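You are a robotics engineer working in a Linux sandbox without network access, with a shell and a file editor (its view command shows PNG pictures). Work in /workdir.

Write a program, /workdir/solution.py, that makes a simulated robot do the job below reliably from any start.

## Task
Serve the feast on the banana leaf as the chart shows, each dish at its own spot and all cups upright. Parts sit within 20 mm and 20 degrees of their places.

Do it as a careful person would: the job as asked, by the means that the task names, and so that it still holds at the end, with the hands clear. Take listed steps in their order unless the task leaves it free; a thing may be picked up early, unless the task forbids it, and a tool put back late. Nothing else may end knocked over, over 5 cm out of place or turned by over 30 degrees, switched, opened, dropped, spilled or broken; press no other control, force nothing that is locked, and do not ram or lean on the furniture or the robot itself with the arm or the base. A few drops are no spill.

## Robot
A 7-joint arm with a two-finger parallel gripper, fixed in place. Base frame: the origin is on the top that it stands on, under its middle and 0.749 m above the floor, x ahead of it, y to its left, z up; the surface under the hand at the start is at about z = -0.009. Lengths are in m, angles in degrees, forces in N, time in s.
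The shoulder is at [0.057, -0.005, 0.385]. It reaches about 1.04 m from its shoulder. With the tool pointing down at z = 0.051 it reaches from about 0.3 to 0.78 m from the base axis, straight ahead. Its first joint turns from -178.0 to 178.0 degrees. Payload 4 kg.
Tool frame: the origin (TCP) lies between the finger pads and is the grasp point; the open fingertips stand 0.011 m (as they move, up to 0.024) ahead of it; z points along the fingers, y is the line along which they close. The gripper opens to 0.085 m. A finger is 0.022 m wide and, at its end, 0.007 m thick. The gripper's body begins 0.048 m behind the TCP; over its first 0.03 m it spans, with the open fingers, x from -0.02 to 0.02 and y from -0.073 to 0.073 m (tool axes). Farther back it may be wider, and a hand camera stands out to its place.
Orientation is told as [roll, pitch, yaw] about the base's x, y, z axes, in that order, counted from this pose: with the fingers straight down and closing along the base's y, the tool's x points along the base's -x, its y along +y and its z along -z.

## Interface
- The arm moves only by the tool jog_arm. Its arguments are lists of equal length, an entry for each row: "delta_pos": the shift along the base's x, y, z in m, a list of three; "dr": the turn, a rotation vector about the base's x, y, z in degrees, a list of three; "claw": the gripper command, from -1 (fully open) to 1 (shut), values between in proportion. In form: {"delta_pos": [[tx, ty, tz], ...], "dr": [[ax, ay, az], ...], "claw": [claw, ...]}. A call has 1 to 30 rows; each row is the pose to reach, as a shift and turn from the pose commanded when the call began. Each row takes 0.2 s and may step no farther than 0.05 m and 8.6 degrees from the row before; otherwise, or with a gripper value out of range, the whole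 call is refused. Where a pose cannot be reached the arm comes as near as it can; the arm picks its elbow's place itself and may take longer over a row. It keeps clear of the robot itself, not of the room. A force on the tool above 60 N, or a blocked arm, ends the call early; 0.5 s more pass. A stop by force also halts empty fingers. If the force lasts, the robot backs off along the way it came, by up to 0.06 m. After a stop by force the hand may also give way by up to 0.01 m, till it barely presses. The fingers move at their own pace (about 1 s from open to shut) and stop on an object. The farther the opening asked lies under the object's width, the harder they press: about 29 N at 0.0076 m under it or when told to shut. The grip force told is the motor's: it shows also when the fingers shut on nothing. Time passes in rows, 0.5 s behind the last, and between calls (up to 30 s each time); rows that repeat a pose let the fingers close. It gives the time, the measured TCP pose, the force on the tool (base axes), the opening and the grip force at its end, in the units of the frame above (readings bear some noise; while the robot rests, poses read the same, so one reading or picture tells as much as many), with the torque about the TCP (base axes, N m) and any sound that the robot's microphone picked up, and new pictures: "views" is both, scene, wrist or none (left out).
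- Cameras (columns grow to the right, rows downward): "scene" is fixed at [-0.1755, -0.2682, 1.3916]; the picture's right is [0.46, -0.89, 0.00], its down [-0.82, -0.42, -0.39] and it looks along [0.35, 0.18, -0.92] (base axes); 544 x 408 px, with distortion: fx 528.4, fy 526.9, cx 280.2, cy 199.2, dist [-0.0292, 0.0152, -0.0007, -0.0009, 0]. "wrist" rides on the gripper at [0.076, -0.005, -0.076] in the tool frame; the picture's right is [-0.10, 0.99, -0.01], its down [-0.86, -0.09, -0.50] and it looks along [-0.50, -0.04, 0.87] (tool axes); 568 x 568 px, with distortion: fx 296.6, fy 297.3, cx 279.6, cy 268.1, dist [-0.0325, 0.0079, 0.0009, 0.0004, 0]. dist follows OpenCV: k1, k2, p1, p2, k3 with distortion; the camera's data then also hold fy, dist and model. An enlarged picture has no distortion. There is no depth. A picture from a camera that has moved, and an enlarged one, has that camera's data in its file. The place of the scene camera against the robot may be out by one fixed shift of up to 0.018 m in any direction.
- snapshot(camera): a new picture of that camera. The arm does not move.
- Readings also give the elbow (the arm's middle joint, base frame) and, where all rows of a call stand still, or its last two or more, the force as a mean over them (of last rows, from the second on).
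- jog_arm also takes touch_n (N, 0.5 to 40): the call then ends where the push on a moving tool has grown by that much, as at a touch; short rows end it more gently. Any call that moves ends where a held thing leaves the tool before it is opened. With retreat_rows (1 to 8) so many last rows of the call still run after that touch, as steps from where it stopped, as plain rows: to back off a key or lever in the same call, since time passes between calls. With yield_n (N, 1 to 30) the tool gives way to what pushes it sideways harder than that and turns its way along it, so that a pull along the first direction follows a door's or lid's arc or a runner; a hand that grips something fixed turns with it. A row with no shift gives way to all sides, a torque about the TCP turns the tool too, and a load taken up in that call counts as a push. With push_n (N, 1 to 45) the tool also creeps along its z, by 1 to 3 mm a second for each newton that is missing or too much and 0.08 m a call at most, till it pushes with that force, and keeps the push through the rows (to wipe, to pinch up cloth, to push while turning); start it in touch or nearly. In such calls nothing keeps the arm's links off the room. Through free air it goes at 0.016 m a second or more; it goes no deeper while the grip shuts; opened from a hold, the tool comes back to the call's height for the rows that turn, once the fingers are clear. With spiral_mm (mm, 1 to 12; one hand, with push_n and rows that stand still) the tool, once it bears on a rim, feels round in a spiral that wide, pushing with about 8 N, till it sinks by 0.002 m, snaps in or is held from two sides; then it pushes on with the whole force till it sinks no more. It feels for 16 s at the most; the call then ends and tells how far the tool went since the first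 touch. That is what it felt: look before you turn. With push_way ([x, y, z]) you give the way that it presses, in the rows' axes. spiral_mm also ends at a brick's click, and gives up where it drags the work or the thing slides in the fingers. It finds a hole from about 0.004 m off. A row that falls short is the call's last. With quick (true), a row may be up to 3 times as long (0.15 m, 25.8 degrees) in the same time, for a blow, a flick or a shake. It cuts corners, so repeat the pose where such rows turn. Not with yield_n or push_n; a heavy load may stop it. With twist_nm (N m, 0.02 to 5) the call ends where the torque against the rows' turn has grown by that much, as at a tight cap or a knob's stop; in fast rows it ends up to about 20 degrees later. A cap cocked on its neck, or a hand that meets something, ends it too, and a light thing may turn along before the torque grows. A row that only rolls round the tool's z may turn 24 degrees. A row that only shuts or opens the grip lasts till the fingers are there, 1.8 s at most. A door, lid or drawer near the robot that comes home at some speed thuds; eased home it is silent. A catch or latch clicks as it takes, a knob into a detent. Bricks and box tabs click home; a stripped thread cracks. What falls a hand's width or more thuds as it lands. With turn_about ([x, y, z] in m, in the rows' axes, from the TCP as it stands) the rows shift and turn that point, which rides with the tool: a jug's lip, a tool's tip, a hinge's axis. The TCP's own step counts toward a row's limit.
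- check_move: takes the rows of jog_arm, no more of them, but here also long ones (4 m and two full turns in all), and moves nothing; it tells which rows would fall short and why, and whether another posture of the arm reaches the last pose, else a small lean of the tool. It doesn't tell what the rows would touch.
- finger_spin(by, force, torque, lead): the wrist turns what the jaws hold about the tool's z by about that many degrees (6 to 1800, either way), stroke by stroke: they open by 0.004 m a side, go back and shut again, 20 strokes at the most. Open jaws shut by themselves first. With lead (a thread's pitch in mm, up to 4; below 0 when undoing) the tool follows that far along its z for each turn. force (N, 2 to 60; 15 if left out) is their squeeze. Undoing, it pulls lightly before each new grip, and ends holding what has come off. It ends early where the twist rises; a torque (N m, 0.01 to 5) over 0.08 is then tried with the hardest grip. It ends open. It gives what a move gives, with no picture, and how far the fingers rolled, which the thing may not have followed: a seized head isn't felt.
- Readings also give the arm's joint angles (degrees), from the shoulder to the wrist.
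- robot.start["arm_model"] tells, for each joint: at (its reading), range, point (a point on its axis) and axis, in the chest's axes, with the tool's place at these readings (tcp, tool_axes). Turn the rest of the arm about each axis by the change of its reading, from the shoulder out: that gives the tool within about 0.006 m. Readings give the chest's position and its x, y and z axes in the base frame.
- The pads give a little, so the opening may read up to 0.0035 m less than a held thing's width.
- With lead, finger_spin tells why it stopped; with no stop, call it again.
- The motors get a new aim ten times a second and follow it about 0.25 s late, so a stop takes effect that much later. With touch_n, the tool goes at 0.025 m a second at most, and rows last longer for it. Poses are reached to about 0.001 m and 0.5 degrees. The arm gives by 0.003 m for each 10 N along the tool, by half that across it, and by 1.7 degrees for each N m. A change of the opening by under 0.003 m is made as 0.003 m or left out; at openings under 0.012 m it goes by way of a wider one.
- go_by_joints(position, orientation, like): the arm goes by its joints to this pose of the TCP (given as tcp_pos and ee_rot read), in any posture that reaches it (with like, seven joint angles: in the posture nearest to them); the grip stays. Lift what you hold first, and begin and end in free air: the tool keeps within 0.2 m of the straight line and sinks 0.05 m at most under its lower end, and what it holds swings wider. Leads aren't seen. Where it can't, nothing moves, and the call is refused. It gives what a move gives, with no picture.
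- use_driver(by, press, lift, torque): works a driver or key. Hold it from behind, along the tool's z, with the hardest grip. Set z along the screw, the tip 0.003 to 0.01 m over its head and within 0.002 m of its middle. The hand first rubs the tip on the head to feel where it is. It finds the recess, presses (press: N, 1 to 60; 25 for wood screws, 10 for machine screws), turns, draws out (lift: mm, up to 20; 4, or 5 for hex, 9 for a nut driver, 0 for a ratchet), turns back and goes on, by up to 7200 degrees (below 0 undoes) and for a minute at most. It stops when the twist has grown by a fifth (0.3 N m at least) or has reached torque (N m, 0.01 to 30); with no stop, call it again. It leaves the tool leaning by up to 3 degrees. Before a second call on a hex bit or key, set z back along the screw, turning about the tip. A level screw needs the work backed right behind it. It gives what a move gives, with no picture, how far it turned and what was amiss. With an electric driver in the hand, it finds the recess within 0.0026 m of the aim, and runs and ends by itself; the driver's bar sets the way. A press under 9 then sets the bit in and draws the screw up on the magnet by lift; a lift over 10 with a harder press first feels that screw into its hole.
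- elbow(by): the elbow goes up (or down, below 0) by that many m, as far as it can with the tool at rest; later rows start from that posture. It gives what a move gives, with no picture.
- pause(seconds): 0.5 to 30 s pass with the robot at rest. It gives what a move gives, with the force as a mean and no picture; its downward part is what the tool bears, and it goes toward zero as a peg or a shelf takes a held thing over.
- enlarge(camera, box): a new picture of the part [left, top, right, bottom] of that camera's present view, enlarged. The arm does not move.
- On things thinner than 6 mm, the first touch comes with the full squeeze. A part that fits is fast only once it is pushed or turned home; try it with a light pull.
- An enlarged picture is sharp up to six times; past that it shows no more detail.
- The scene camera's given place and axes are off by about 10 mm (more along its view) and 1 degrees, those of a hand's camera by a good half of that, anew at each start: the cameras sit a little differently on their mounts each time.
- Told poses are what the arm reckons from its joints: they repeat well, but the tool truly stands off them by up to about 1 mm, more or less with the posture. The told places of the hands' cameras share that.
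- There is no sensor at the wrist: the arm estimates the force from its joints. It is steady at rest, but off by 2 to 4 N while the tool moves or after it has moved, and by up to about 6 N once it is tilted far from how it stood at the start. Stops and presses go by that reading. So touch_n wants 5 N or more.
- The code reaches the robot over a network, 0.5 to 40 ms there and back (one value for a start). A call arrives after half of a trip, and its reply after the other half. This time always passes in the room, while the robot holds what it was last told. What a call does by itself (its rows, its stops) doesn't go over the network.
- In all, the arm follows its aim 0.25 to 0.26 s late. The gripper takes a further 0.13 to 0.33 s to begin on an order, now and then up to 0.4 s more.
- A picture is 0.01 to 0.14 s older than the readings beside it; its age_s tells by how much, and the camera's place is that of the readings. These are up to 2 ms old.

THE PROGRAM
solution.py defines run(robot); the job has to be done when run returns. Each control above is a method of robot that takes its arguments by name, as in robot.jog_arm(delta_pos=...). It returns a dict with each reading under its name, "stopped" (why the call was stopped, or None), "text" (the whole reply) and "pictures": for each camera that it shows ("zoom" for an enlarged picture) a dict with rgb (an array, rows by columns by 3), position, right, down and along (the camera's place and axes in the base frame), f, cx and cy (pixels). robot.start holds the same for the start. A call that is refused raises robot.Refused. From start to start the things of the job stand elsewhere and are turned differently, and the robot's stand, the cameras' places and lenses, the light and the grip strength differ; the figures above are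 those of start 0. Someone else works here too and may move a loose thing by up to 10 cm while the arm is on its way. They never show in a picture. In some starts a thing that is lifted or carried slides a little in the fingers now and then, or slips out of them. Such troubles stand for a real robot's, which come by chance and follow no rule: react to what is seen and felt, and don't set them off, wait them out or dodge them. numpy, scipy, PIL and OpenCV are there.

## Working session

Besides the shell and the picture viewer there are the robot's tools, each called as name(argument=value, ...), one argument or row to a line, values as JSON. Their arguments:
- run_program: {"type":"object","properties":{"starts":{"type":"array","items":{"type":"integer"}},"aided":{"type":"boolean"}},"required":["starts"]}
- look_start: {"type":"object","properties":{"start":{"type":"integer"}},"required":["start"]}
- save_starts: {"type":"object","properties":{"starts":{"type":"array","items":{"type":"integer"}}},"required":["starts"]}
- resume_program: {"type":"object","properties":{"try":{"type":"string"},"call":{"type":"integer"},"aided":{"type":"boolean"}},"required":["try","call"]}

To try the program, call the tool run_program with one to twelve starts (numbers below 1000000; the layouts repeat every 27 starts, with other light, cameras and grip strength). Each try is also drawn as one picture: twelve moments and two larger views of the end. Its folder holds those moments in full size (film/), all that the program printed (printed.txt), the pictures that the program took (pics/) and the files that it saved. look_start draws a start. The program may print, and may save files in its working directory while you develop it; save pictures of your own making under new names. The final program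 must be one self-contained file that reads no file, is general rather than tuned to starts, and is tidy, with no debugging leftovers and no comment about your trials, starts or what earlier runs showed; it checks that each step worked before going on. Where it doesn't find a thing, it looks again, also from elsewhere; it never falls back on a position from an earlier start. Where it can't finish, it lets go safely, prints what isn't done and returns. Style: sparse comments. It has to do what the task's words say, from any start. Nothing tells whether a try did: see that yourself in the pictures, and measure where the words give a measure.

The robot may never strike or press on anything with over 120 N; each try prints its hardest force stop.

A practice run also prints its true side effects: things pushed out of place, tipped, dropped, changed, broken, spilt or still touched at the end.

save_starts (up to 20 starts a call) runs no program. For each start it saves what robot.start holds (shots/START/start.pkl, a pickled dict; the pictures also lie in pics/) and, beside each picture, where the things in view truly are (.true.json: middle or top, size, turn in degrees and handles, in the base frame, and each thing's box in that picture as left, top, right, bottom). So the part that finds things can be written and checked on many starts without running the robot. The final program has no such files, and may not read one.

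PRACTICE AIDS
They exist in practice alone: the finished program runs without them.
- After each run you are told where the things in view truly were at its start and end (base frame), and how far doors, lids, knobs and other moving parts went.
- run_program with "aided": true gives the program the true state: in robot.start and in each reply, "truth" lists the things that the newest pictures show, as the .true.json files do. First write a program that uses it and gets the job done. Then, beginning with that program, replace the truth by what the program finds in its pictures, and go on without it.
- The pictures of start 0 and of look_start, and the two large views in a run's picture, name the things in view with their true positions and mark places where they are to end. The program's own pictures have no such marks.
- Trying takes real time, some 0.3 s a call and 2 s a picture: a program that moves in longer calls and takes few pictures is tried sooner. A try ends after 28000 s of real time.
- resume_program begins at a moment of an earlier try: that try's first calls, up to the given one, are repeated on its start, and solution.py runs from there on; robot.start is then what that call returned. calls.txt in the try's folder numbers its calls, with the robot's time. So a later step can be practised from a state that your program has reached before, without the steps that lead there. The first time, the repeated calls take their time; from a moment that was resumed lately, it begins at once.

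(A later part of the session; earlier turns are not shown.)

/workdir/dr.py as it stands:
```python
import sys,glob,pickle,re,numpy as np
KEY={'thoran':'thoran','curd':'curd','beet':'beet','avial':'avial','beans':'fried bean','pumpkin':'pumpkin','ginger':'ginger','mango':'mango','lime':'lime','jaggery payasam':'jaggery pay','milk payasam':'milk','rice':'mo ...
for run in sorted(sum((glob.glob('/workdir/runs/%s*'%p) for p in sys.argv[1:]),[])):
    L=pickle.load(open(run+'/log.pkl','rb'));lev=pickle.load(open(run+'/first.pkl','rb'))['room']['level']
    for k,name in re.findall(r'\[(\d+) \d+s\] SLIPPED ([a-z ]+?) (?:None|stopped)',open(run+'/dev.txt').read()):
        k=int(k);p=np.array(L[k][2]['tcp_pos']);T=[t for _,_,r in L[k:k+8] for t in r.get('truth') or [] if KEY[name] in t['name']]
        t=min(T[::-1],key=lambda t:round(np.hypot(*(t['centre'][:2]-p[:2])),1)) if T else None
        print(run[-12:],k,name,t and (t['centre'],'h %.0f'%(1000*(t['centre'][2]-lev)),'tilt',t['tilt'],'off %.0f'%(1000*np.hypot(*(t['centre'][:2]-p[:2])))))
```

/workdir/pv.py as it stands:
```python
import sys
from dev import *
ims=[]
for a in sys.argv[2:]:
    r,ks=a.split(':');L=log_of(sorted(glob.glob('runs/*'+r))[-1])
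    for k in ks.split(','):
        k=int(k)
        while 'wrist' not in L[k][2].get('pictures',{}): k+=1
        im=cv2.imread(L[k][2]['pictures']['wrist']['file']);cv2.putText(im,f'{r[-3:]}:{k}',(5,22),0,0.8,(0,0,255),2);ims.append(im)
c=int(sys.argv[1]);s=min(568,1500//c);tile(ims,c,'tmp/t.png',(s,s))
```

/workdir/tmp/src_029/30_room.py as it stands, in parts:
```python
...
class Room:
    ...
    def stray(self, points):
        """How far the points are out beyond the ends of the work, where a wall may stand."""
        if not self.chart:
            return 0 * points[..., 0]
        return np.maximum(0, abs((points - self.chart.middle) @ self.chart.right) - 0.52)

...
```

run_program(
  starts=[219,222,232,217,225,240,221,226],
  aided=true,
)

```text
start 219: the program ran to its end; ended at 880 s after 342 calls; force stops 0; side effects: none; picture: runs/030_start219/film.png
truly, at the start (base frame, m): thoran cup middle [0.306, 0.252, 0.023], turned 100.0 degrees; curd relish cup middle [0.182, -0.232, 0.023], turned 128.0 degrees; beetroot relish cup middle [0.385, 0.182, 0.023], turned -103.0 degrees; avial cup middle [0.456, -0.488, 0.023], turned 154.0 degrees; fried bean cup middle [0.542, -0.312, 0.023], turned 17.0 degrees; pumpkin curry cup middle [0.384, 0.259, 0.023], turned 102.0 degrees; ginger pickle cup middle [0.202, 0.234, 0.02], turned -171.0 degrees; mango pickle cup middle [0.33, -0.246, 0.022], turned 52.0 degrees; lime pickle cup middle [0.29, 0.343, 0.02], turned 85.0 degrees; jaggery payasam tumbler middle [0.438, 0.046, 0.038], turned -137.0 degrees; milk payasam tumbler middle [0.332, -0.502, 0.036], turned -153.0 degrees; red rice mound middle [0.446, 0.331, 0.027], turned -47.0 degrees; red rice mound middle [0.3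, 0.183, 0.027], turned -173.0 degrees; small pappadam middle [0.315, -0.4, 0.017], turned 35.0 degrees; rice fritter middle [0.418, -0.389, 0.022], turned 123.0 degrees; jaggery banana chunk middle [0.443, 0.244, 0.017], turned -153.0 degrees
truly, at the end (base frame, m): thoran cup middle [0.456, -0.185, 0.025], turned 24.0 degrees; curd relish cup middle [0.45, -0.049, 0.025], turned -96.0 degrees; beetroot relish cup middle [0.454, -0.116, 0.025], turned 173.0 degrees; avial cup middle [0.459, -0.255, 0.025], turned 171.0 degrees; fried bean cup middle [0.387, -0.188, 0.025], turned -54.0 degrees; pumpkin curry cup middle [0.388, -0.257, 0.025], turned 59.0 degrees; ginger pickle cup middle [0.424, 0.074, 0.022], turned 138.0 degrees; mango pickle cup middle [0.447, 0.015, 0.022], turned 149.0 degrees; lime pickle cup middle [0.388, 0.014, 0.022], turned 29.0 degrees; jaggery payasam tumbler middle [0.275, -0.262, 0.038], turned 167.0 degrees; milk payasam tumbler middle [0.273, -0.193, 0.038], turned -130.0 degrees; red rice mound middle [0.296, -0.114, 0.029], turned -108.0 degrees; red rice mound middle [0.292, -0.041, 0.029], turned 145.0 degrees; small pappadam middle [0.27, 0.032, 0.019], turned 46.0 degrees; rice fritter middle [0.376, -0.086, 0.024], turned -105.0 degrees; jaggery banana chunk middle [0.377, 0.114, 0.019], turned -88.0 degrees
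The feast is served.

start 222: the program ran to its end; ended at 1508 s after 572 calls; force stops 0; side effects: none; picture: runs/030_start222/film.png
truly, at the start (base frame, m): thoran cup middle [0.425, 0.088, 0.02], turned 123.0 degrees; curd relish cup middle [0.614, 0.121, 0.019], turned -109.0 degrees; beetroot relish cup middle [0.254, -0.461, 0.019], turned -124.0 degrees; avial cup middle [0.57, 0.016, 0.019], turned -138.0 degrees; fried bean cup middle [0.072, -0.338, 0.019], turned 62.0 degrees; pumpkin curry cup middle [0.048, -0.175, 0.019], turned 118.0 degrees; ginger pickle cup middle [0.509, 0.114, 0.016], turned -69.0 degrees; mango pickle cup middle [0.155, -0.222, 0.018], turned -119.0 degrees; lime pickle cup middle [0.472, 0.263, 0.016], turned 123.0 degrees; jaggery payasam tumbler middle [0.619, 0.184, 0.031], turned -146.0 degrees; milk payasam tumbler middle [0.276, -0.306, 0.033], turned 57.0 degrees; red rice mound middle [0.344, -0.041, 0.024], turned -45.0 degrees; red rice mound middle [0.425, -0.076, 0.024], turned -22.0 degrees; small pappadam middle [0.076, -0.466, 0.013], turned -129.0 degrees; rice fritter middle [0.173, -0.395, 0.018], turned 110.0 degrees; jaggery banana chunk middle [0.681, 0.121, 0.013], turned 81.0 degrees
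truly, at the end (base frame, m): thoran cup middle [0.334, -0.249, 0.021], turned 66.0 degrees; curd relish cup middle [0.417, -0.148, 0.021], turned -144.0 degrees; beetroot relish cup middle [0.375, -0.2, 0.021], turned -90.0 degrees; avial cup middle [0.293, -0.299, 0.021], turned 4.0 degrees; fried bean cup middle [0.281, -0.206, 0.021], turned 98.0 degrees; pumpkin curry cup middle [0.24, -0.257, 0.021], turned 100.0 degrees; ginger pickle cup middle [0.475, -0.045, 0.018], turned -91.0 degrees; mango pickle cup middle [0.455, -0.102, 0.018], turned -63.0 degrees; lime pickle cup middle [0.411, -0.065, 0.018], turned 74.0 degrees; jaggery payasam tumbler middle [0.157, -0.189, 0.033], turned 130.0 degrees; milk payasam tumbler middle [0.199, -0.137, 0.033], turned 115.0 degrees; red rice mound middle [0.309, -0.044, 0.024], turned -49.0 degrees; red rice mound middle [0.265, -0.095, 0.024], turned -32.0 degrees; small pappadam middle [0.34, 0.022, 0.015], turned -37.0 degrees; rice fritter middle [0.341, -0.127, 0.02], turned -123.0 degrees; jaggery banana chunk middle [0.468, 0.01, 0.015], turned 50.0 degrees
The feast is served.

start 232: the program ran to its end; ended at 1653 s after 539 calls; force stops 0; side effects: none; picture: runs/030_start232/film.png
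truly, at the start (base frame, m): thoran cup middle [0.219, -0.314, 0.02], turned -77.0 degrees; curd relish cup middle [0.53, -0.327, 0.02], turned 118.0 degrees; beetroot relish cup middle [0.373, 0.262, 0.02], turned -172.0 degrees; avial cup middle [0.268, 0.183, 0.02], turned -88.0 degrees; fried bean cup middle [0.256, 0.277, 0.02], turned -97.0 degrees; pumpkin curry cup middle [0.351, 0.19, 0.02], turned 50.0 degrees; ginger pickle cup middle [0.326, -0.333, 0.018], turned 29.0 degrees; mango pickle cup middle [0.15, 0.227, 0.018], turned 75.0 degrees; lime pickle cup middle [0.105, 0.299, 0.018], turned -11.0 degrees; jaggery payasam tumbler middle [0.406, -0.513, 0.033], turned 69.0 degrees; milk payasam tumbler middle [0.189, 0.319, 0.033], turned -146.0 degrees; red rice mound middle [0.321, -0.475, 0.024], turned -33.0 degrees; red rice mound middle [0.45, 0.232, 0.024], turned 157.0 degrees; small pappadam middle [0.306, -0.249, 0.017], turned -46.0 degrees; rice fritter middle [0.436, -0.375, 0.019], turned -124.0 degrees; jaggery banana chunk middle [0.223, 0.158, 0.015], turned -165.0 degrees
truly, at the end (base frame, m): thoran cup middle [0.431, -0.169, 0.022], turned -36.0 degrees; curd relish cup middle [0.422, -0.044, 0.022], turned 152.0 degrees; beetroot relish cup middle [0.426, -0.106, 0.022], turned 145.0 degrees; avial cup middle [0.436, -0.233, 0.022], turned -161.0 degrees; fried bean cup middle [0.365, -0.176, 0.022], turned -151.0 degrees; pumpkin curry cup middle [0.371, -0.239, 0.022], turned -32.0 degrees; ginger pickle cup middle [0.393, 0.066, 0.019], turned 95.0 degrees; mango pickle cup middle [0.415, 0.016, 0.019], turned -11.0 degrees; lime pickle cup middle [0.36, 0.009, 0.019], turned -93.0 degrees; jaggery payasam tumbler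 middle [0.268, -0.247, 0.035], turned 82.0 degrees; milk payasam tumbler middle [0.263, -0.184, 0.035], turned 113.0 degrees; red rice mound middle [0.28, -0.111, 0.026], turned 13.0 degrees; red rice mound middle [0.275, -0.044, 0.026], turned 100.0 degrees; small pappadam middle [0.251, 0.022, 0.017], turned 8.0 degrees; rice fritter middle [0.354, -0.082, 0.021], turned 170.0 degrees; jaggery banana chunk middle [0.347, 0.1, 0.017], turned -179.0 degrees
The feast is served.

start 217: the program ran to its end; ended at 1440 s after 435 calls; force stops 0; side effects: none; picture: runs/030_start217/film.png
truly, at the start (base frame, m): thoran cup middle [0.257, -0.3, 0.023], turned 129.0 degrees; curd relish cup middle [0.415, 0.243, 0.025], turned -131.0 degrees; beetroot relish cup middle [0.565, -0.195, 0.023], turned -19.0 degrees; avial cup middle [0.302, 0.307, 0.023], turned -33.0 degrees; fried bean cup middle [0.497, 0.426, 0.023], turned -77.0 degrees; pumpkin curry cup middle [0.465, -0.345, 0.023], turned 126.0 degrees; ginger pickle cup middle [0.256, 0.418, 0.02], turned 33.0 degrees; mango pickle cup middle [0.323, -0.147, 0.022], turned -59.0 degrees; lime pickle cup middle [0.365, -0.331, 0.02], turned 141.0 degrees; jaggery payasam tumbler middle [0.341, 0.39, 0.036], turned 66.0 degrees; milk payasam tumbler middle [0.115, -0.164, 0.019], turned -83.0 degrees; red rice mound middle [0.206, 0.302, 0.026], turned -76.0 degrees; red rice mound middle [0.383, 0.137, 0.028], turned -15.0 degrees; small pappadam middle [0.248, -0.217, 0.018], turned -140.0 degrees; rice fritter middle [0.334, 0.235, 0.024], turned -35.0 degrees; jaggery banana chunk middle [0.452, 0.519, 0.006], turned 38.0 degrees
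truly, at the end (base frame, m): thoran cup middle [0.454, -0.056, 0.025], turned 175.0 degrees; curd relish cup middle [0.449, 0.069, 0.025], turned -157.0 degrees; beetroot relish cup middle [0.453, 0.006, 0.025], turned -27.0 degrees; avial cup middle [0.458, -0.121, 0.025], turned -107.0 degrees; fried bean cup middle [0.389, -0.058, 0.025], turned -132.0 degrees; pumpkin curry cup middle [0.391, -0.124, 0.025], turned 139.0 degrees; ginger pickle cup middle [0.428, 0.185, 0.022], turned 2.0 degrees; mango pickle cup middle [0.45, 0.131, 0.022], turned -8.0 degrees; lime pickle cup middle [0.394, 0.129, 0.022], turned -156.0 degrees; jaggery payasam tumbler middle [0.286, -0.126, 0.037], turned -7.0 degrees; milk payasam tumbler middle [0.284, -0.063, 0.037], turned -47.0 degrees; red rice mound middle [0.307, 0.01, 0.028], turned -140.0 degrees; red rice mound middle [0.305, 0.079, 0.028], turned -16.0 degrees; small pappadam middle [0.285, 0.147, 0.02], turned -65.0 degrees; rice fritter middle [0.381, 0.038, 0.024], turned -64.0 degrees; jaggery banana chunk middle [0.388, 0.222, 0.019], turned 1.0 degrees
The feast is served.

start 225: the program ran to its end; ended at 3029 s after 900 calls; force stops 0; side effects: none; picture: runs/030_start225/film.png
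truly, at the start (base frame, m): thoran cup middle [0.346, 0.29, 0.025], turned -148.0 degrees; curd relish cup middle [0.214, 0.187, 0.025], turned 72.0 degrees; beetroot relish cup middle [0.566, -0.332, 0.025], turned -94.0 degrees; avial cup middle [0.294, 0.202, 0.025], turned -25.0 degrees; fried bean cup middle [0.255, -0.23, 0.027], turned -25.0 degrees; pumpkin curry cup middle [0.408, 0.2, 0.025], turned -147.0 degrees; ginger pickle cup middle [0.309, -0.311, 0.022], turned 121.0 degrees; mango pickle cup middle [0.456, -0.357, 0.022], turned -117.0 degrees; lime pickle cup middle [0.134, 0.338, 0.022], turned -53.0 degrees; jaggery payasam tumbler middle [0.307, 0.129, 0.041], turned 66.0 degrees; milk payasam tumbler middle [0.418, -0.55, 0.022], turned -178.0 degrees; red rice mound middle [0.34, -0.445, 0.029], turned 81.0 degrees; red rice mound middle [0.274, 0.267, 0.029], turned -122.0 degrees; rice fritter middle [0.404, 0.069, 0.026], turned -31.0 degrees; jaggery banana chunk middle [0.202, 0.298, 0.019], turned 162.0 degrees; jaggery banana chunk middle [0.53, -0.45, 0.019], turned -34.0 degrees
truly, at the end (base frame, m): thoran cup middle [0.448, -0.155, 0.027], turned 98.0 degrees; curd relish cup middle [0.436, -0.021, 0.027], turned -103.0 degrees; beetroot relish cup middle [0.439, -0.091, 0.027], turned -79.0 degrees; avial cup middle [0.452, -0.225, 0.027], turned -67.0 degrees; fried bean cup middle [0.374, -0.162, 0.027], turned -1.0 degrees; pumpkin curry cup middle [0.381, -0.23, 0.027], turned -114.0 degrees; ginger pickle cup middle [0.337, -0.352, 0.022], turned 108.0 degrees; mango pickle cup middle [0.43, 0.043, 0.024], turned -31.0 degrees; lime pickle cup middle [0.37, 0.038, 0.024], turned 176.0 degrees; jaggery payasam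 tumbler middle [0.27, -0.239, 0.041], turned -13.0 degrees; milk payasam tumbler middle [0.264, -0.173, 0.041], turned 147.0 degrees; red rice mound middle [0.284, -0.093, 0.031], turned 121.0 degrees; red rice mound middle [0.278, -0.02, 0.031], turned 174.0 degrees; small pappadam middle [0.253, 0.05, 0.021], turned -2.0 degrees; rice fritter middle [0.362, -0.061, 0.026], turned -53.0 degrees; jaggery banana chunk middle [0.358, 0.136, 0.021], turned 94.0 degrees
DEV call limit

start 240: the program ran to its end; ended at 2054 s after 747 calls; force stops 0; side effects: sadya rice0 broken; picture: runs/030_start240/film.png
truly, at the start (base frame, m): thoran cup middle [0.446, 0.41, 0.017], turned 151.0 degrees; curd relish cup middle [0.266, -0.231, 0.017], turned 147.0 degrees; beetroot relish cup middle [0.437, 0.514, 0.017], turned -172.0 degrees; avial cup middle [0.302, 0.361, 0.017], turned -35.0 degrees; fried bean cup middle [0.52, -0.125, 0.017], turned 32.0 degrees; pumpkin curry cup middle [0.208, -0.144, 0.017], turned 19.0 degrees; ginger pickle cup middle [0.183, 0.44, 0.014], turned 35.0 degrees; mango pickle cup middle [0.312, -0.095, 0.016], turned -41.0 degrees; lime pickle cup middle [0.459, -0.203, 0.014], turned -134.0 degrees; jaggery payasam tumbler middle [0.062, 0.501, 0.013], turned 95.0 degrees; milk payasam tumbler middle [0.442, -0.317, 0.03], turned 139.0 degrees; red rice mound middle [0.355, 0.164, 0.022], turned -26.0 degrees; red rice mound middle [0.412, 0.583, 0.015], turned 82.0 degrees; small pappadam middle [0.377, -0.351, 0.004], turned -117.0 degrees; rice fritter middle [0.368, 0.48, 0.016], turned 118.0 degrees; jaggery banana chunk middle [0.34, 0.306, 0.013], turned -174.0 degrees
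truly, at the end (base frame, m): thoran cup middle [0.461, 0.014, 0.019], turned -93.0 degrees; curd relish cup middle [0.447, 0.142, 0.019], turned -147.0 degrees; beetroot relish cup middle [0.454, 0.078, 0.019], turned -111.0 degrees; avial cup middle [0.468, -0.051, 0.019], turned -81.0 degrees; fried bean cup middle [0.395, 0.006, 0.019], turned 89.0 degrees; pumpkin curry cup middle [0.401, -0.059, 0.019], turned 178.0 degrees; ginger pickle cup middle [0.414, 0.256, 0.016], turned -7.0 degrees; mango pickle cup middle [0.437, 0.201, 0.016], turned 5.0 degrees; lime pickle cup middle [0.384, 0.197, 0.016], turned -79.0 degrees; jaggery payasam tumbler middle [0.296, -0.071, 0.032], turned 20.0 degrees; milk payasam tumbler middle [0.29, -0.005, 0.032], turned -177.0 degrees; red rice mound middle [0.299, 0.138, 0.022], turned -46.0 degrees; red rice mound middle [0.304, 0.07, 0.022], turned -104.0 degrees; small pappadam middle [0.272, 0.206, 0.014], turned -25.0 degrees; rice fritter middle [0.378, 0.103, 0.018], turned 85.0 degrees; jaggery banana chunk middle [0.367, 0.288, 0.013], turned -173.0 degrees
The feast is served.

start 221: the program ran to its end; ended at 2983 s after 856 calls; force stops 0; side effects: none; picture: runs/030_start221/film.png
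truly, at the start (base frame, m): thoran cup middle [0.123, 0.365, 0.023], turned -103.0 degrees; curd relish cup middle [0.241, 0.421, 0.023], turned -167.0 degrees; beetroot relish cup middle [0.277, -0.076, 0.021], turned -34.0 degrees; avial cup middle [0.153, 0.56, 0.021], turned 1.0 degrees; fried bean cup middle [0.037, 0.458, 0.021], turned 80.0 degrees; pumpkin curry cup middle [0.57, 0.148, 0.021], turned 4.0 degrees; ginger pickle cup middle [-0.042, 0.373, 0.018], turned -119.0 degrees; mango pickle cup middle [0.364, 0.03, 0.02], turned 0.0 degrees; lime pickle cup middle [0.592, -0.02, 0.018], turned 117.0 degrees; jaggery payasam tumbler middle [0.218, 0.318, 0.037], turned 15.0 degrees; milk payasam tumbler middle [0.433, 0.13, 0.037], turned 77.0 degrees; red rice mound middle [0.08, 0.522, 0.025], turned -176.0 degrees; red rice mound middle [0.476, -0.08, 0.025], turned -152.0 degrees; small pappadam middle [0.439, -0.203, 0.016], turned -157.0 degrees; rice fritter middle [-0.084, 0.397, 0.02], turned 60.0 degrees; jaggery banana chunk middle [0.006, 0.538, 0.015], turned 161.0 degrees
truly, at the end (base frame, m): thoran cup middle [0.416, 0.201, 0.023], turned -139.0 degrees; curd relish cup middle [0.333, 0.309, 0.023], turned -141.0 degrees; beetroot relish cup middle [0.374, 0.256, 0.023], turned 120.0 degrees; avial cup middle [0.459, 0.148, 0.023], turned -90.0 degrees; fried bean cup middle [0.361, 0.158, 0.023], turned 13.0 degrees; pumpkin curry cup middle [0.404, 0.104, 0.023], turned -25.0 degrees; ginger pickle cup middle [0.239, 0.394, 0.02], turned 96.0 degrees; mango pickle cup middle [0.289, 0.393, 0.027], turned -1.0 degrees; lime pickle cup middle [0.244, 0.323, 0.02], turned 174.0 degrees; jaggery payasam tumbler middle [0.314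, 0.034, 0.037], turned -44.0 degrees; milk payasam tumbler middle [0.271, 0.088, 0.037], turned 96.0 degrees; red rice mound middle [0.196, 0.223, 0.027], turned 152.0 degrees; red rice mound middle [0.245, 0.166, 0.027], turned -98.0 degrees; small pappadam middle [0.138, 0.27, 0.018], turned -65.0 degrees; rice fritter middle [0.29, 0.236, 0.022], turned -2.0 degrees; jaggery banana chunk middle [0.177, 0.4, 0.017], turned 130.0 degrees
Not served: mango.

start 226: the program ran to its end; ended at 1462 s after 505 calls; force stops 0; side effects: sadya pappadam broken; picture: runs/030_start226/film.png
truly, at the start (base frame, m): thoran cup middle [0.336, 0.298, 0.018], turned 5.0 degrees; curd relish cup middle [0.427, 0.294, 0.018], turned 175.0 degrees; beetroot relish cup middle [0.262, 0.345, 0.017], turned 33.0 degrees; avial cup middle [0.389, 0.43, 0.017], turned -90.0 degrees; fried bean cup middle [0.553, -0.213, 0.017], turned -37.0 degrees; pumpkin curry cup middle [0.199, -0.144, 0.017], turned -57.0 degrees; ginger pickle cup middle [0.465, -0.33, 0.014], turned 47.0 degrees; mango pickle cup middle [0.363, 0.476, 0.014], turned -164.0 degrees; lime pickle cup middle [0.257, 0.455, 0.014], turned 107.0 degrees; jaggery payasam tumbler middle [0.416, 0.48, 0.029], turned -45.0 degrees; milk payasam tumbler middle [0.266, -0.046, 0.03], turned 151.0 degrees; red rice mound middle [0.339, -0.269, 0.02], turned 165.0 degrees; red rice mound middle [0.534, 0.451, 0.02], turned -169.0 degrees; rice fritter middle [0.317, -0.175, 0.016], turned 159.0 degrees; jaggery banana chunk middle [0.499, 0.328, 0.011], turned -25.0 degrees; jaggery banana chunk middle [0.235, -0.31, 0.011], turned -67.0 degrees
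truly, at the end (base frame, m): thoran cup middle [0.45, -0.001, 0.018], turned -56.0 degrees; curd relish cup middle [0.453, 0.121, 0.018], turned 153.0 degrees; beetroot relish cup middle [0.453, 0.06, 0.018], turned -16.0 degrees; avial cup middle [0.451, -0.064, 0.018], turned 174.0 degrees; fried bean cup middle [0.387, 0.0, 0.018], turned -34.0 degrees; pumpkin curry cup middle [0.387, -0.063, 0.018], turned -43.0 degrees; ginger pickle cup middle [0.436, 0.23, 0.016], turned 114.0 degrees; mango pickle cup middle [0.455, 0.177, 0.016], turned 163.0 degrees; lime pickle cup middle [0.401, 0.18, 0.016], turned 76.0 degrees; jaggery payasam tumbler middle [0.288, -0.061, 0.03], turned -100.0 degrees; milk payasam tumbler middle [0.289, 0.001, 0.03], turned 157.0 degrees; red rice mound middle [0.312, 0.071, 0.022], turned -131.0 degrees; red rice mound middle [0.314, 0.134, 0.022], turned 176.0 degrees; small pappadam middle [0.298, 0.201, 0.013], turned -8.0 degrees; rice fritter middle [0.387, 0.093, 0.017], turned -153.0 degrees; jaggery banana chunk middle [0.397, 0.268, 0.013], turned 0.0 degrees
The feast is served.
```

```bash
cd /workdir; cp -r src tmp/src_030; python3 dr.py 030 | cut -c1-170; cat tr.py | head -20
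```

```text
030_start217 179 chunk ([0.413, 0.358, 0.017], 'h 7', 'tilt', 0, 'off 0')
030_start217 281 jaggery payasam ([0.42, 0.191, 0.061], 'h 51', 'tilt', 0, 'off 5')
030_start219 76 mango ([0.437, -0.068, 0.022], 'h 13', 'tilt', 0, 'off 3')
030_start219 184 chunk ([0.404, 0.153, 0.017], 'h 8', 'tilt', 0, 'off 1')
030_start219 242 fritter ([0.417, -0.313, 0.022], 'h 13', 'tilt', 180, 'off 45')
030_start221 84 curd ([0.28, 0.423, 0.032], 'h 24', 'tilt', 84, 'off 49')
030_start221 300 chunk ([0.378, 0.263, 0.048], 'h 40', 'tilt', 0, 'off 1')
030_start221 508 ginger ([0.123, 0.49, 0.018], 'h 10', 'tilt', 0, 'off 15')
030_start221 533 curd ([0.276, 0.426, 0.031], 'h 23', 'tilt', 89, 'off 6')
030_start222 67 rice ([0.326, -0.098, 0.024], 'h 18', 'tilt', 0, 'off 6')
030_start222 157 avial ([0.422, -0.208, 0.03], 'h 24', 'tilt', 92, 'off 33')
030_start222 206 lime ([0.457, 0.216, 0.016], 'h 10', 'tilt', 0, 'off 1')
030_start222 231 lime ([0.45, 0.184, 0.016], 'h 10', 'tilt', 0, 'off 52')
030_start222 275 beans ([0.173, -0.275, 0.019], 'h 13', 'tilt', 0, 'off 1')
030_start222 308 pumpkin ([0.076, -0.205, 0.019], 'h 13', 'tilt', 0, 'off 3')
030_start222 341 fritter ([0.131, -0.434, 0.018], 'h 12', 'tilt', 0, 'off 92')
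030_start225 66 beans ([0.258, -0.231, 0.027], 'h 15', 'tilt', 0, 'off 1')
030_start225 143 banana None
030_start225 280 beet ([0.46, -0.216, 0.058], 'h 46', 'tilt', 0, 'off 2')
030_start225 378 lime ([0.384, 0.163, 0.03], 'h 18', 'tilt', 86, 'off 88')
030_start225 430 pumpkin ([0.298, -0.181, 0.037], 'h 25', 'tilt', 67, 'off 111')
030_start226 190 chunk ([0.416, 0.131, 0.014], 'h 9', 'tilt', 90, 'off 13')
030_start226 213 banana None
030_start226 282 pappadam ([0.379, -0.025, 0.041], 'h 36', 'tilt', 0, 'off 4')
030_start232 163 beans ([0.183, 0.147, 0.03], 'h 21', 'tilt', 89, 'off 222')
030_start232 215 fritter ([0.366, -0.15, 0.021], 'h 12', 'tilt', 162, 'off 44')
030_start232 259 chunk ([0.347, 0.1, 0.017], 'h 8', 'tilt', 0, 'off 176')
030_start232 309 banana None
030_start232 441 rice ([0.283, -0.272, 0.026], 'h 17', 'tilt', 0, 'off 5')
030_start240 66 mango ([0.309, -0.094, 0.016], 'h 12', 'tilt', 0, 'off 1')
030_start240 191 avial ([0.46, -0.039, 0.019], 'h 15', 'tilt', 0, 'off 1')
030_start240 225 beet ([0.458, 0.239, 0.019], 'h 15', 'tilt', 0, 'off 28')
030_start240 258 thoran ([0.445, 0.409, 0.017], 'h 13', 'tilt', 0, 'off 7')
030_start240 332 pumpkin ([0.216, -0.147, 0.017], 'h 13', 'tilt', 0, 'off 204')
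030_start240 387 chunk ([0.367, 0.287, 0.013], 'h 9', 'tilt', 0, 'off 484')
030_start240 421 banana None
030_start240 449 pappadam ([0.442, -0.009, 0.042], 'h 38', 'tilt', 17, 'off 1')
030_start240 540 milk payasam ([0.441, -0.265, 0.03], 'h 26', 'tilt', 0, 'off 3')
import sys,pickle,glob,numpy as np
run=sorted(glob.glob('runs/*'+sys.argv[1]))[-1];L=pickle.load(open(run+'/log.pkl','rb'));a,b=map(int,sys.argv[3].split('-'));last=None
for k in range(a,min(b+1,len(L))):
    n,kw,r=L[k];T=[(t['centre'],t['yaw'],t['tilt']) for t in r.get('truth') or [] if sys.argv[2] in t['name']]
    if T!=last or len(sys.argv)>4: print(k,r.get('t'),r.get('tcp_pos'),r.get('ee_rot'),r.get('gripper_width'),r.get('gripper_force'),T)
    last=T
```

```bash
cd /workdir && grep "pappadam" runs/030_start226/dev.txt | cut -c1-150 | head -40
```

```text
[38 153s] found pappadam [ 0.1739 -0.3224  0.0115] 0.99 0.38 [ 0.01 -0.    1.  ]
[267 731s] --- serve pappadam 0 [ 0.1753 -0.3219  0.0116]
[273 746s] held pappadam 0.0536 0.0466 0.0497 13.5
[277 755s] DROP pappadam -0.009 [ 0.3829 -0.0257  0.0636]
[282 757s] SLIPPED pappadam None [ 0.383  -0.0258  0.1082]
[308 894s] recover pappadam 0.27
[312 920s] recover pappadam 0.4
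[319 960s] stray pappadam [0.4527 0.1221 0.0413] [ 0.42 -0.28  0.86] 0.02
[319 960s] stray pappadam [0.4854 0.0273 0.0197] [ 0.62 -0.06  0.78] -0.07
[319 960s] stray pappadam [0.0976 0.0324 0.0176] [-0.98 -0.04  0.2 ] -0.22
[319 960s] resurvey ['pappadam']
[337 1057s] stray pappadam [0.4944 0.0269 0.0261] [-1.   -0.01  0.05] 0.13
[337 1057s] stray pappadam [ 0.0017 -0.1058  0.0126] [0.02 0.89 0.46] -0.1
[337 1057s] stray pappadam [ 0.0168 -0.1039  0.0098] [-0.12  0.88  0.47] -0.14
[360 1145s] found pappadam [ 0.3659 -0.1739  0.0109] 0.81 0.16 [-0.01  0.01  1.  ]
[364 1156s] found pappadam [ 0.3656 -0.1739  0.0115] 0.86 0.16 [0. 0. 1.]
[364 1156s] --- serve pappadam 1 [ 0.3656 -0.1739  0.0116]
[370 1174s] held pappadam 0.0536 0.0466 0.0463 1.4
[461 1429s] found pappadam [0.299  0.2001 0.0136] 0.84 0.32 [0. 0. 1.]
[500 1540s] found pappadam [0.2988 0.2002 0.0136] 0.85 0.34 [-0.01  0.01  1.  ]
```

```bash
cd /workdir && awk -F'[][ ]' '$2>=282 && $2<=385' runs/030_start226/dev.txt | grep -v "travel\|stray papp" | cut -c1-160 | head -50; python3 tr.py 030_start226 papp 280-380 | cut -c1-150;  python3 pv.py 4 030_start226:282,284,286,310
```

```text
[282 757s] SLIPPED pappadam None [ 0.383  -0.0258  0.1082]
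[285 760s] check beans 0.47 -0.12 0.0013 [-0.04 -0.08  0.2 ]
[285 761s] recover beans 0.27
[291 774s] recover beans 0.4
[298 822s] stray beans [ 0.3748 -0.0229  0.0454] [ 0.66 -0.06 -0.75] 0.57
[308 894s] found beans [ 0.3765 -0.0199  0.0439] 0.64 0.07 [ 0.37 -0.64 -0.67]
[308 894s] stray beans [0.1002 0.0009 0.0153] [-0.81 -0.02  0.59] -0.67
[308 894s] stray beans [0.0968 0.0199 0.0136] [-0.8  -0.15  0.58] -0.69
[308 894s] recover pappadam 0.27
[312 920s] recover pappadam 0.4
[319 960s] resurvey ['pappadam']
[337 1057s] --- serve banana 1 [0.4107 0.0383 0.0171]
[337 1057s] no route banana
[337 1057s] --- serve jaggery payasam 0 [0.4157 0.4801 0.0287]
[338 1083s] route 1.2 best 0.45 tilt 15 z 0.118 gaps [1.] [0.0196]
[341 1087s] feel False [-0.0001 -0.001  -0.0012] [2.3, -0.7, 2.4] 0.1
[343 1091s] held jaggery payasam 0.0433 0.0383 0.0424 28.6
[346 1108s] feel False [0.0001 0.0003 0.0006] [1.0, -1.4, 5.0] 28.4
[349 1112s] --- serve banana 1 [0.4107 0.0383 0.0171]
[349 1112s] no route banana
[349 1112s] --- park? beans False
[350 1123s] route 1.86 best 1.18 tilt -90 z 0.095 gaps [0.0068] [0.052]
[353 1127s] feel False [-0.0002 -0.0001  0.0006] [1.8, -1.8, 1.3] 0.0
[355 1131s] held beans 0.0469 0.0419 0.0447 17.7
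[357 1140s] feel False [ 0.0004 -0.0005 -0.0003] [1.3, -1.1, 1.2] 17.6
[360 1144s] check beans 0.0 -0.58 0.0 [0.08 0.03 0.15]
[360 1145s] found pappadam [ 0.3659 -0.1739  0.0109] 0.81 0.16 [-0.01  0.01  1.  ]
[360 1145s] parked at [ 0.3488 -0.1819  0.0262] [0.9752 0.2215 0.    ]
[360 1145s] recover beans 0.27
[364 1156s] found beans [ 0.3795 -0.0115  0.0191] 0.96 0.23 [-0.   -0.04  1.  ]
[364 1156s] found pappadam [ 0.3656 -0.1739  0.0115] 0.86 0.16 [0. 0. 1.]
[364 1156s] --- serve banana 1 [0.4107 0.0383 0.0171]
[364 1156s] no route banana
[364 1156s] --- serve pappadam 1 [ 0.3656 -0.1739  0.0116]
[365 1166s] route 0.51 best 0.01 tilt 0 z 0.079 gaps [0.041] [0.03]
[368 1172s] feel False [-0.0002 -0.0001  0.0004] [0.9, -1.3, 2.3] 0.0
[370 1174s] held pappadam 0.0536 0.0466 0.0463 1.4
[372 1183s] feel False [ 0.0009 -0.0002  0.0004] [3.3, 0.3, 3.7] 1.6
[375 1188s] --- serve banana 1 [0.4107 0.0383 0.0171]
[375 1188s] no route banana
[375 1188s] --- park? banana False
[375 1188s] no route banana
[375 1188s] --- make room banana beet
[375 1188s] --- park? beet False
[377 1198s] route 0.7 best 0.2 tilt 0 z 0.08 gaps [0.0069] [1.]
[380 1203s] feel False [0.0006 0.0008 0.    ] [1.7, -2.7, 2.4] 0.0
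[382 1205s] held beet 0.0469 0.0419 0.0455 21.2
[384 1213s] feel False [ 0.0004 -0.0004  0.0007] [2.3, -1.7, 3.7] 22.2
280 715.1 [0.383, -0.0258, 0.1082] [0.2, 0.1, 50.8] 0.0741 0.0 [([0.379, -0.025, 0.041], -158.0, 0)]
335 960.2 [0.2029, 0.4678, 0.2873] [-0.2, 11.8, -106.4] 0.0853 0.1 []
337 965.3 [0.4397, 0.4468, 0.2879] [-0.5, 11.8, -130.0] 0.0853 0.1 [([0.379, -0.025, 0.041], -158.0, 0)]
339 1001.5 [0.4183, 0.48, 0.1072] [-0.3, -14.9, -179.7] 0.0551 0.1 []
349 1027.7 [0.2893, -0.0631, 0.1081] [-0.1, -14.9, 118.3] 0.0504 0.0 [([0.379, -0.025, 0.041], -158.0, 0)]
354 1045.1 [0.3829, -0.0311, 0.0565] [-0.2, -42.4, 120.2] 0.0447 17.6 [([0.379, -0.024, 0.041], -159.0, 0)]
356 1049.7 [0.3502, -0.1808, 0.094] [-0.3, 0.6, -167.2] 0.0447 17.3 [([0.355, -0.18, 0.077], -84.0, 43)]
357 1053.2 [0.3511, -0.182, 0.0401] [0.2, -0.3, -167.4] 0.0447 17.6 [([0.356, -0.181, 0.023], -84.0, 42)]
358 1054.5 [0.3511, -0.182, 0.0401] [0.2, -0.3, -167.4] 0.0712 0.1 [([0.367, -0.173, 0.011], -75.0, 0)]
369 1085.8 [0.3655, -0.1704, 0.0272] [0.0, 0.0, -150.0] 0.0463 0.7 [([0.365, -0.17, 0.011], -74.0, 0)]
371 1092.8 [0.2967, 0.2019, 0.0783] [-0.1, -0.2, -84.2] 0.0463 0.6 [([0.297, 0.202, 0.063], -8.0, 0)]
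372 1096.1 [0.2986, 0.2013, 0.0291] [0.2, 0.2, -84.4] 0.0468 1.6 [([0.299, 0.201, 0.013], -8.0, 0)]
373 1097.2 [0.2985, 0.2012, 0.0291] [0.2, 0.2, -84.4] 0.0603 0.0 [([0.298, 0.201, 0.013], -8.0, 0)]
```

View /workdir/tmp/t.png

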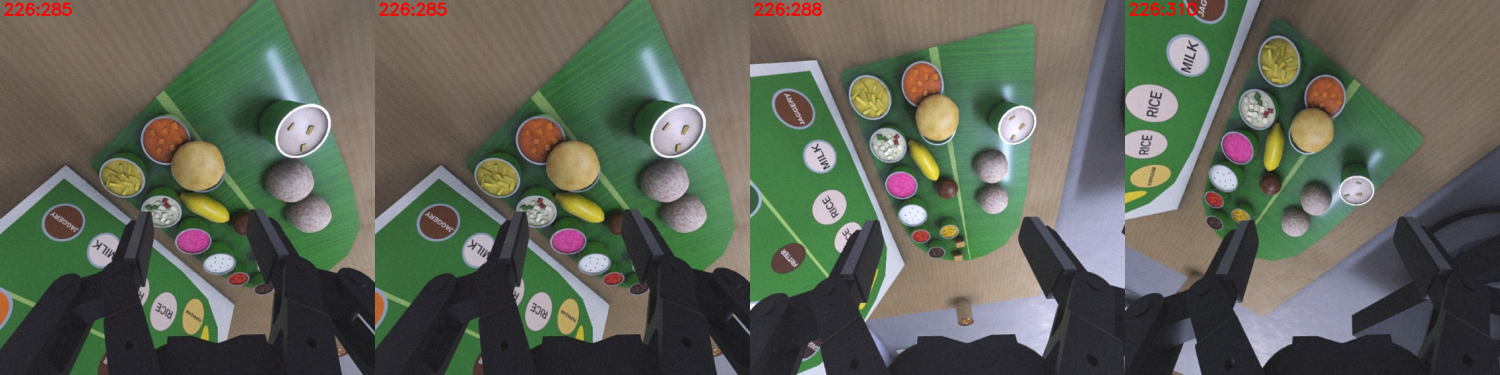

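```bash
cd /workdir && f() { awk -F'[][ ]' -v a=$2 -v b=$3 '$2>=a && $2<=b' runs/030_start$1/dev.txt | grep -v "travel\|feel F\|no route\|route \|--- park?\|stray.* -0\.[0-9]*$\|stray.* 0\.[012][0-9]*$" | sed 's/ [0-9]*s\]/]/' | cut -c1-120; }; f 240 449 640 | head -70
```

```text
[449] SLIPPED pappadam None [ 0.4433 -0.0094  0.109 ]
[452] check thoran 0.49 0.12 0.0018 [-0.   -0.09  0.22]
[452] recover thoran 0.27
[457] recover thoran 0.4
[463] stray thoran [0.4595 0.0127 0.0334] [0.41 0.55 0.73] 0.59
[472] found thoran [0.4624 0.0199 0.0198] 0.58 0.01 [-0.04 -0.01 -1.  ]
[472] stray thoran [ 0.4399 -0.0065  0.0436] [ 0.13 -0.43 -0.9 ] 0.43
[472] recover pappadam 0.27
[476] recover pappadam 0.4
[482] stray pappadam [ 0.4408 -0.0086  0.0418] [-0.12 -0.28  0.95] 0.91
[491] found pappadam [ 0.441  -0.009   0.0416] 0.95 0.41 [-0.12 -0.25  0.96]
[491] stray pappadam [0.1045 0.0191 0.0214] [-0.97  0.02  0.23] -1.41
[491] --- serve banana 1 [0.3695 0.1521 0.0171]
[491] --- serve pappadam 1 [ 0.441  -0.009   0.0416]
[493] check thoran 0.55 0.48 0.0012 [0.02 0.04 0.17]
[497] held pappadam 0.0568 0.0498 0.052 14.2
[502] --- serve thoran 2 [0.4624 0.0199 0.0198]
[502] --- serve banana 1 [0.3695 0.1521 0.0171]
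[502] --- serve jaggery payasam 0 [0.0612 0.5005 0.0152]
[510] held jaggery payasam 0.0458 0.0408 0.044 36.7
[513] feel True [ 0.0007 -0.0001  0.0049] [1.0, 2.8, 3.8] 38.2
[514] feel True [0.0006 0.     0.0048] [1.0, 2.9, 4.3] 38.0
[517] check jaggery payasam 0.99 0.89 0.0074 [ 0.02 -0.05  0.19]
[517] recover jaggery payasam 0.27
[524] found jaggery payasam [ 0.295  -0.0625  0.0323] 0.99 0.3 [ 0. -0.  1.]
[524] --- serve thoran 2 [0.4624 0.0199 0.0198]
[524] --- serve banana 1 [0.3695 0.1521 0.0171]
[524] --- serve milk payasam 0 [ 0.4422 -0.317   0.0295]
[531] held milk payasam 0.0458 0.0408 0.0447 34.5
[535] DROP milk payasam 0.184 [ 0.4399 -0.265   0.1065]
[540] SLIPPED milk payasam None [ 0.443  -0.2631  0.1482]
[543] recover milk payasam 0.27
[548] found milk payasam [ 0.4402 -0.2659  0.0297] 0.88 0.18 [0.   0.01 1.  ]
[548] --- serve thoran 2 [0.4624 0.0199 0.0198]
[548] --- serve banana 1 [0.3695 0.1521 0.0171]
[548] --- serve milk payasam 1 [ 0.4402 -0.2659  0.0295]
[554] held milk payasam 0.0458 0.0408 0.044 35.7
[559] --- serve thoran 2 [0.4624 0.0199 0.0198]
[559] --- serve banana 1 [0.3695 0.1521 0.0171]
[559] --- serve rice 3 [0.3104 0.1268 0.0221]
[562] check rice 0.61 0.53 0.0043 [0.11 0.02 0.14]
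[566] held rice 0.0549 0.0484 0.0488 1.9
[571] check banana 0.6 0.53 0.0048 [ 0.03 -0.06  0.15]
[571] --- serve thoran 2 [0.4624 0.0199 0.0198]
[571] --- serve banana 1 [0.3695 0.1521 0.0171]
[571] --- serve rice 0 [0.4118 0.5846 0.0146]
[577] held rice 0.0549 0.0484 0.0505 11.0
[580] feel True [-0.      0.0004  0.0016] [-0.2, 2.5, 1.2] 10.8
[583] --- serve thoran 2 [0.4624 0.0199 0.0198]
[583] --- serve banana 1 [0.3695 0.1521 0.0171]
[583] --- serve jaggery payasam 1 [ 0.2954 -0.0618  0.0315]
[590] held jaggery payasam 0.0458 0.0408 0.0445 35.1
[595] --- serve thoran 2 [0.4624 0.0199 0.0198]
[595] --- serve banana 1 [0.3695 0.1521 0.0171]
[599] check thoran 0.57 0.5 0.0008 [-0.   -0.    0.21]
[603] held thoran 0.0496 0.0446 0.0488 34.1
[605] feel True [ 0.0002 -0.0004  0.0083] [0.3, 1.9, 1.5] 34.9
[606] feel True [ 0.0002 -0.0005  0.0082] [0.5, 1.6, 1.2] 34.6
[609] parked at [ 0.3071 -0.2261  0.0268] [0.999  0.0442 0.    ]
[609] --- serve banana 1 [0.3695 0.1521 0.0171]
[609] --- serve thoran 3 [ 0.3071 -0.2261  0.0268]
[617] held thoran 0.0496 0.0446 0.0485 26.3
[619] feel True [0.     0.0008 0.0025] [1.7, 1.9, 0.8] 26.4
[623] parked at [ 0.3071 -0.2261  0.0167] [0. 0. 1.]
[623] --- serve banana 1 [0.3695 0.1521 0.0171]
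[623] --- serve thoran 4 [ 0.3071 -0.2261  0.0167]
[630] held thoran 0.0496 0.0446 0.0493 36.0
[635] --- serve banana 1 [0.3695 0.1521 0.0171]
[635] --- make room banana lime
[637] check rice 0.68 0.68 0.0062 [ 0.03 -0.01  0.17]
```

```bash
cd /workdir && cat > dv.sh <<'EOF'
#!/bin/bash
# dv.sh RUN a b [pattern]: condensed dev notes
awk -F'[][ ]' -v a=$2 -v b=$3 '$2>=a && $2<=b' /workdir/runs/$1/dev.txt | grep -v "travel\|feel F\|\] route \|--- park?\|stray.* -0\.[0-9]*$\|stray.* 0\.[012][0-9]*$" | grep "${4:-.}" | sed 's/ [0-9]*s\]/]/; s/  */ /g' | cut -c1-120
EOF
chmod +x dv.sh; ./dv.sh 030_start221 0 900 "mango" | head -40
```

```text
[45] found mango [0.3636 0.0314 0.0205] 1.0 0.32 [ 0. -0. 1.]
[56] --- serve mango 0 [0.3636 0.0314 0.0205]
[63] held mango 0.0383 0.0333 0.0372 17.5
[87] check mango 0.35 -1.3 0.0039 [-0.02 -0.06 0.21]
[116] recover mango 0.27
[120] recover mango 0.4
[126] stray mango [0.2879 0.3904 0.0245] [-0.16 0.99 0.02] 0.67
[135] found mango [0.2878 0.3923 0.0279] 0.65 0.08 [-0.44 0.24 -0.87]
[135] stray mango [0.2811 0.4209 0.0483] [ 0.5 0.09 -0.86] 0.41
[135] stray mango [0.2912 0.4262 0.0298] [-1. 0.02 0.03] 0.4
[164] --- serve mango 1 [0.2878 0.3923 0.0279]
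[164] no route mango
[166] check mango 0.51 0.44 0.0023 [-0.07 0.02 0.14]
[175] --- serve mango 1 [0.2878 0.3923 0.0279]
[175] no route mango
[187] --- serve mango 1 [0.2878 0.3923 0.0279]
[187] no route mango
[201] --- serve mango 1 [0.2878 0.3923 0.0279]
[201] no route mango
[213] --- serve mango 1 [0.2878 0.3923 0.0279]
[213] no route mango
[225] --- serve mango 1 [0.2878 0.3923 0.0279]
[225] no route mango
[237] check mango 0.57 0.5 0.0009 [-0.05 0.06 0.17]
[237] --- serve mango 1 [0.2878 0.3923 0.0279]
[237] no route mango
[248] --- serve mango 1 [0.2878 0.3923 0.0279]
[248] no route mango
[261] --- serve mango 1 [0.2878 0.3923 0.0279]
[261] no route mango
[272] --- serve mango 1 [0.2878 0.3923 0.0279]
[272] no route mango
[285] --- serve mango 1 [0.2878 0.3923 0.0279]
[285] no route mango
[352] --- serve mango 1 [0.2878 0.3923 0.0279]
[352] no route mango
[365] --- serve mango 1 [0.2878 0.3923 0.0279]
[365] no route mango
[376] --- serve mango 1 [0.2878 0.3923 0.0279]
[376] no route mango
```

```bash
cd /workdir && python3 tr.py 030_start221 mango 80-856 | cut -c1-150 | head; ./dv.sh 030_start221 500 856 "found mango\|make room\|stray\|FAIL\|held mango\|check mango" | head -30;  echo; ./dv.sh 030_start240 0 450 "rice\|FAIL\|banana" | head -24; python3 pv.py 3 030_start221:87,128,130,133,135,850
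```

```text
80 222.4 [0.2874, 0.3745, 0.1141] [0.0, -0.2, 76.9] 0.0729 0.2 [([0.287, 0.389, 0.027], 11.0, 88)]
193 730.5 [0.1536, 0.5611, 0.0327] [0.1, 0.2, 179.9] 0.0521 17.4 [([0.287, 0.388, 0.027], 11.0, 88)]
591 None None None None None []
592 1972.5 [0.272, 0.3162, 0.3795] [4.1, 1.7, -129.4] 0.0853 0.1 [([0.287, 0.388, 0.027], 11.0, 88)]
604 2024.3 [0.2771, 0.3936, 0.043] [7.8, -25.8, -19.1] 0.0332 0.2 [([0.289, 0.393, 0.026], 7.0, 88)]
612 2030.8 [0.2771, 0.3936, 0.043] [7.8, -25.8, -19.1] 0.0319 0.0 [([0.289, 0.393, 0.026], 4.0, 88)]
620 2037.1 [0.2771, 0.3936, 0.043] [7.8, -25.8, -19.1] 0.0313 0.0 [([0.289, 0.393, 0.026], 2.0, 88)]
627 2042.9 [0.2771, 0.3936, 0.043] [7.8, -25.8, -19.1] 0.03 0.0 [([0.289, 0.393, 0.026], -1.0, 88)]
666 2178.7 [0.2394, 0.3941, 0.0345] [0.1, 0.0, -179.7] 0.0376 17.8 [([0.289, 0.393, 0.027], -1.0, 88)]
827 None None None None None []
[518] check mango 0.56 0.49 0.0016 [-0.05 0.06 0.19]
[546] stray curd [0.2772 0.427 0.0304] [-0.13 0.99 0.04] 0.66
[582] check mango 0.53 0.46 0.0006 [ 0.03 -0.01 0.16]
[584] check mango 0.5 0.43 0.0016 [ 0.02 -0.02 0.19]
[601] check mango 0.44 0.37 0.0037 [-0.11 0.02 0.13]
[638] PICK FAILED mango None 0.03 0.0 (np.float64(0.0007941458339423126), np.float64(0.008462131610501323))
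[651] stray mango [0.2897 0.3953 0.0259] [0.05 0.99 0.12] 0.69
[659] found mango [0.2893 0.3963 0.0262] 0.71 0.14 [-0.13 -0.97 -0.23]
[659] --- make room mango ginger
[674] check mango 0.72 -1.21 0.0015 [-0.02 -0.12 0.1 ]
[686] stray mango [0.2902 0.3949 0.0249] [0.03 0.99 0.1 ] 0.7
[695] found mango [0.2897 0.3946 0.0277] 0.71 0.14 [-0.04 -0.99 -0.1 ]
[706] check mango 0.43 0.36 0.0058 [0.02 0.02 0.17]
[706] --- make room mango ginger
[721] check mango 0.61 0.54 0.0075 [-0. -0.03 0.19]
[733] stray mango [0.2898 0.3946 0.0264] [0.06 0.99 0.09] 0.7
[741] found mango [0.2896 0.395 0.0261] 0.68 0.11 [-0.17 -0.99 0.01]
[775] stray mango [0.29 0.3956 0.0257] [0.06 0.99 0.15] 0.65
[783] found mango [0.2894 0.3944 0.0284] 0.69 0.12 [-0.02 -0.99 -0.11]
[793] stray chunk [0.3783 0.2633 0.0486] [-0.05 0. 1. ] 0.87
[802] stray chunk [0.2869 0.0525 0.0454] [-0.28 -0.25 0.93] -1.17
[847] stray mango [0.2899 0.3951 0.0262] [0.06 0.99 0.1 ] 0.71
[855] found mango [0.2897 0.396 0.0269] 0.67 0.1 [-0.33 0.35 -0.88]

[39] found rice [0.3547 0.1637 0.0215] 0.95 0.34 [0. 0. 1.]
[39] found rice [0.4117 0.5833 0.0146] 0.83 0.22 [-0.05 0.32 0.95]
[39] found banana [ 0.3965 -0.1172 0.0154] 0.93 0.29 [-0. -0. 1.]
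[99] --- serve rice 0 [0.3558 0.1644 0.0221]
[111] held rice 0.0549 0.0484 0.0488 0.4
[116] check rice 0.0 -0.02 0.0 [ 0.07 -0.06 0.17]
[116] recover rice 0.27
[122] found rice [0.31 0.1254 0.0214] 0.7 0.0 [-0. 0. 1.]
[122] --- serve rice 1 [0.31 0.1254 0.0221]
[125] check rice 0.51 0.5 0.0075 [ 0.06 -0.07 0.17]
[125] recover rice 0.27
[130] found rice [0.3101 0.1252 0.0215] 0.69 0.0 [ 0. -0. 1.]
[130] --- serve rice 2 [0.3101 0.1252 0.0221]
[133] check rice 0.52 0.49 0.0072 [ 0.06 -0.07 0.17]
[133] recover rice 0.27
[138] recover rice 0.4
[145] resurvey ['rice']
[164] found rice [0.3104 0.1268 0.0216] 0.82 0.2 [0. 0.01 1. ]
[200] check banana 0.94 0.83 0.0047 [0.01 0.14 0.17]
[372] check rice 0.52 0.49 0.0058 [ 0.15 -0.06 0.17]
[406] --- serve banana 0 [ 0.3961 -0.1205 0.0151]
[412] held banana 0.0264 0.0211 0.024 17.7
[416] DROP banana 0.001 [0.3689 0.1838 0.0671]
[421] SLIPPED banana None [0.3693 0.1835 0.1107]
```

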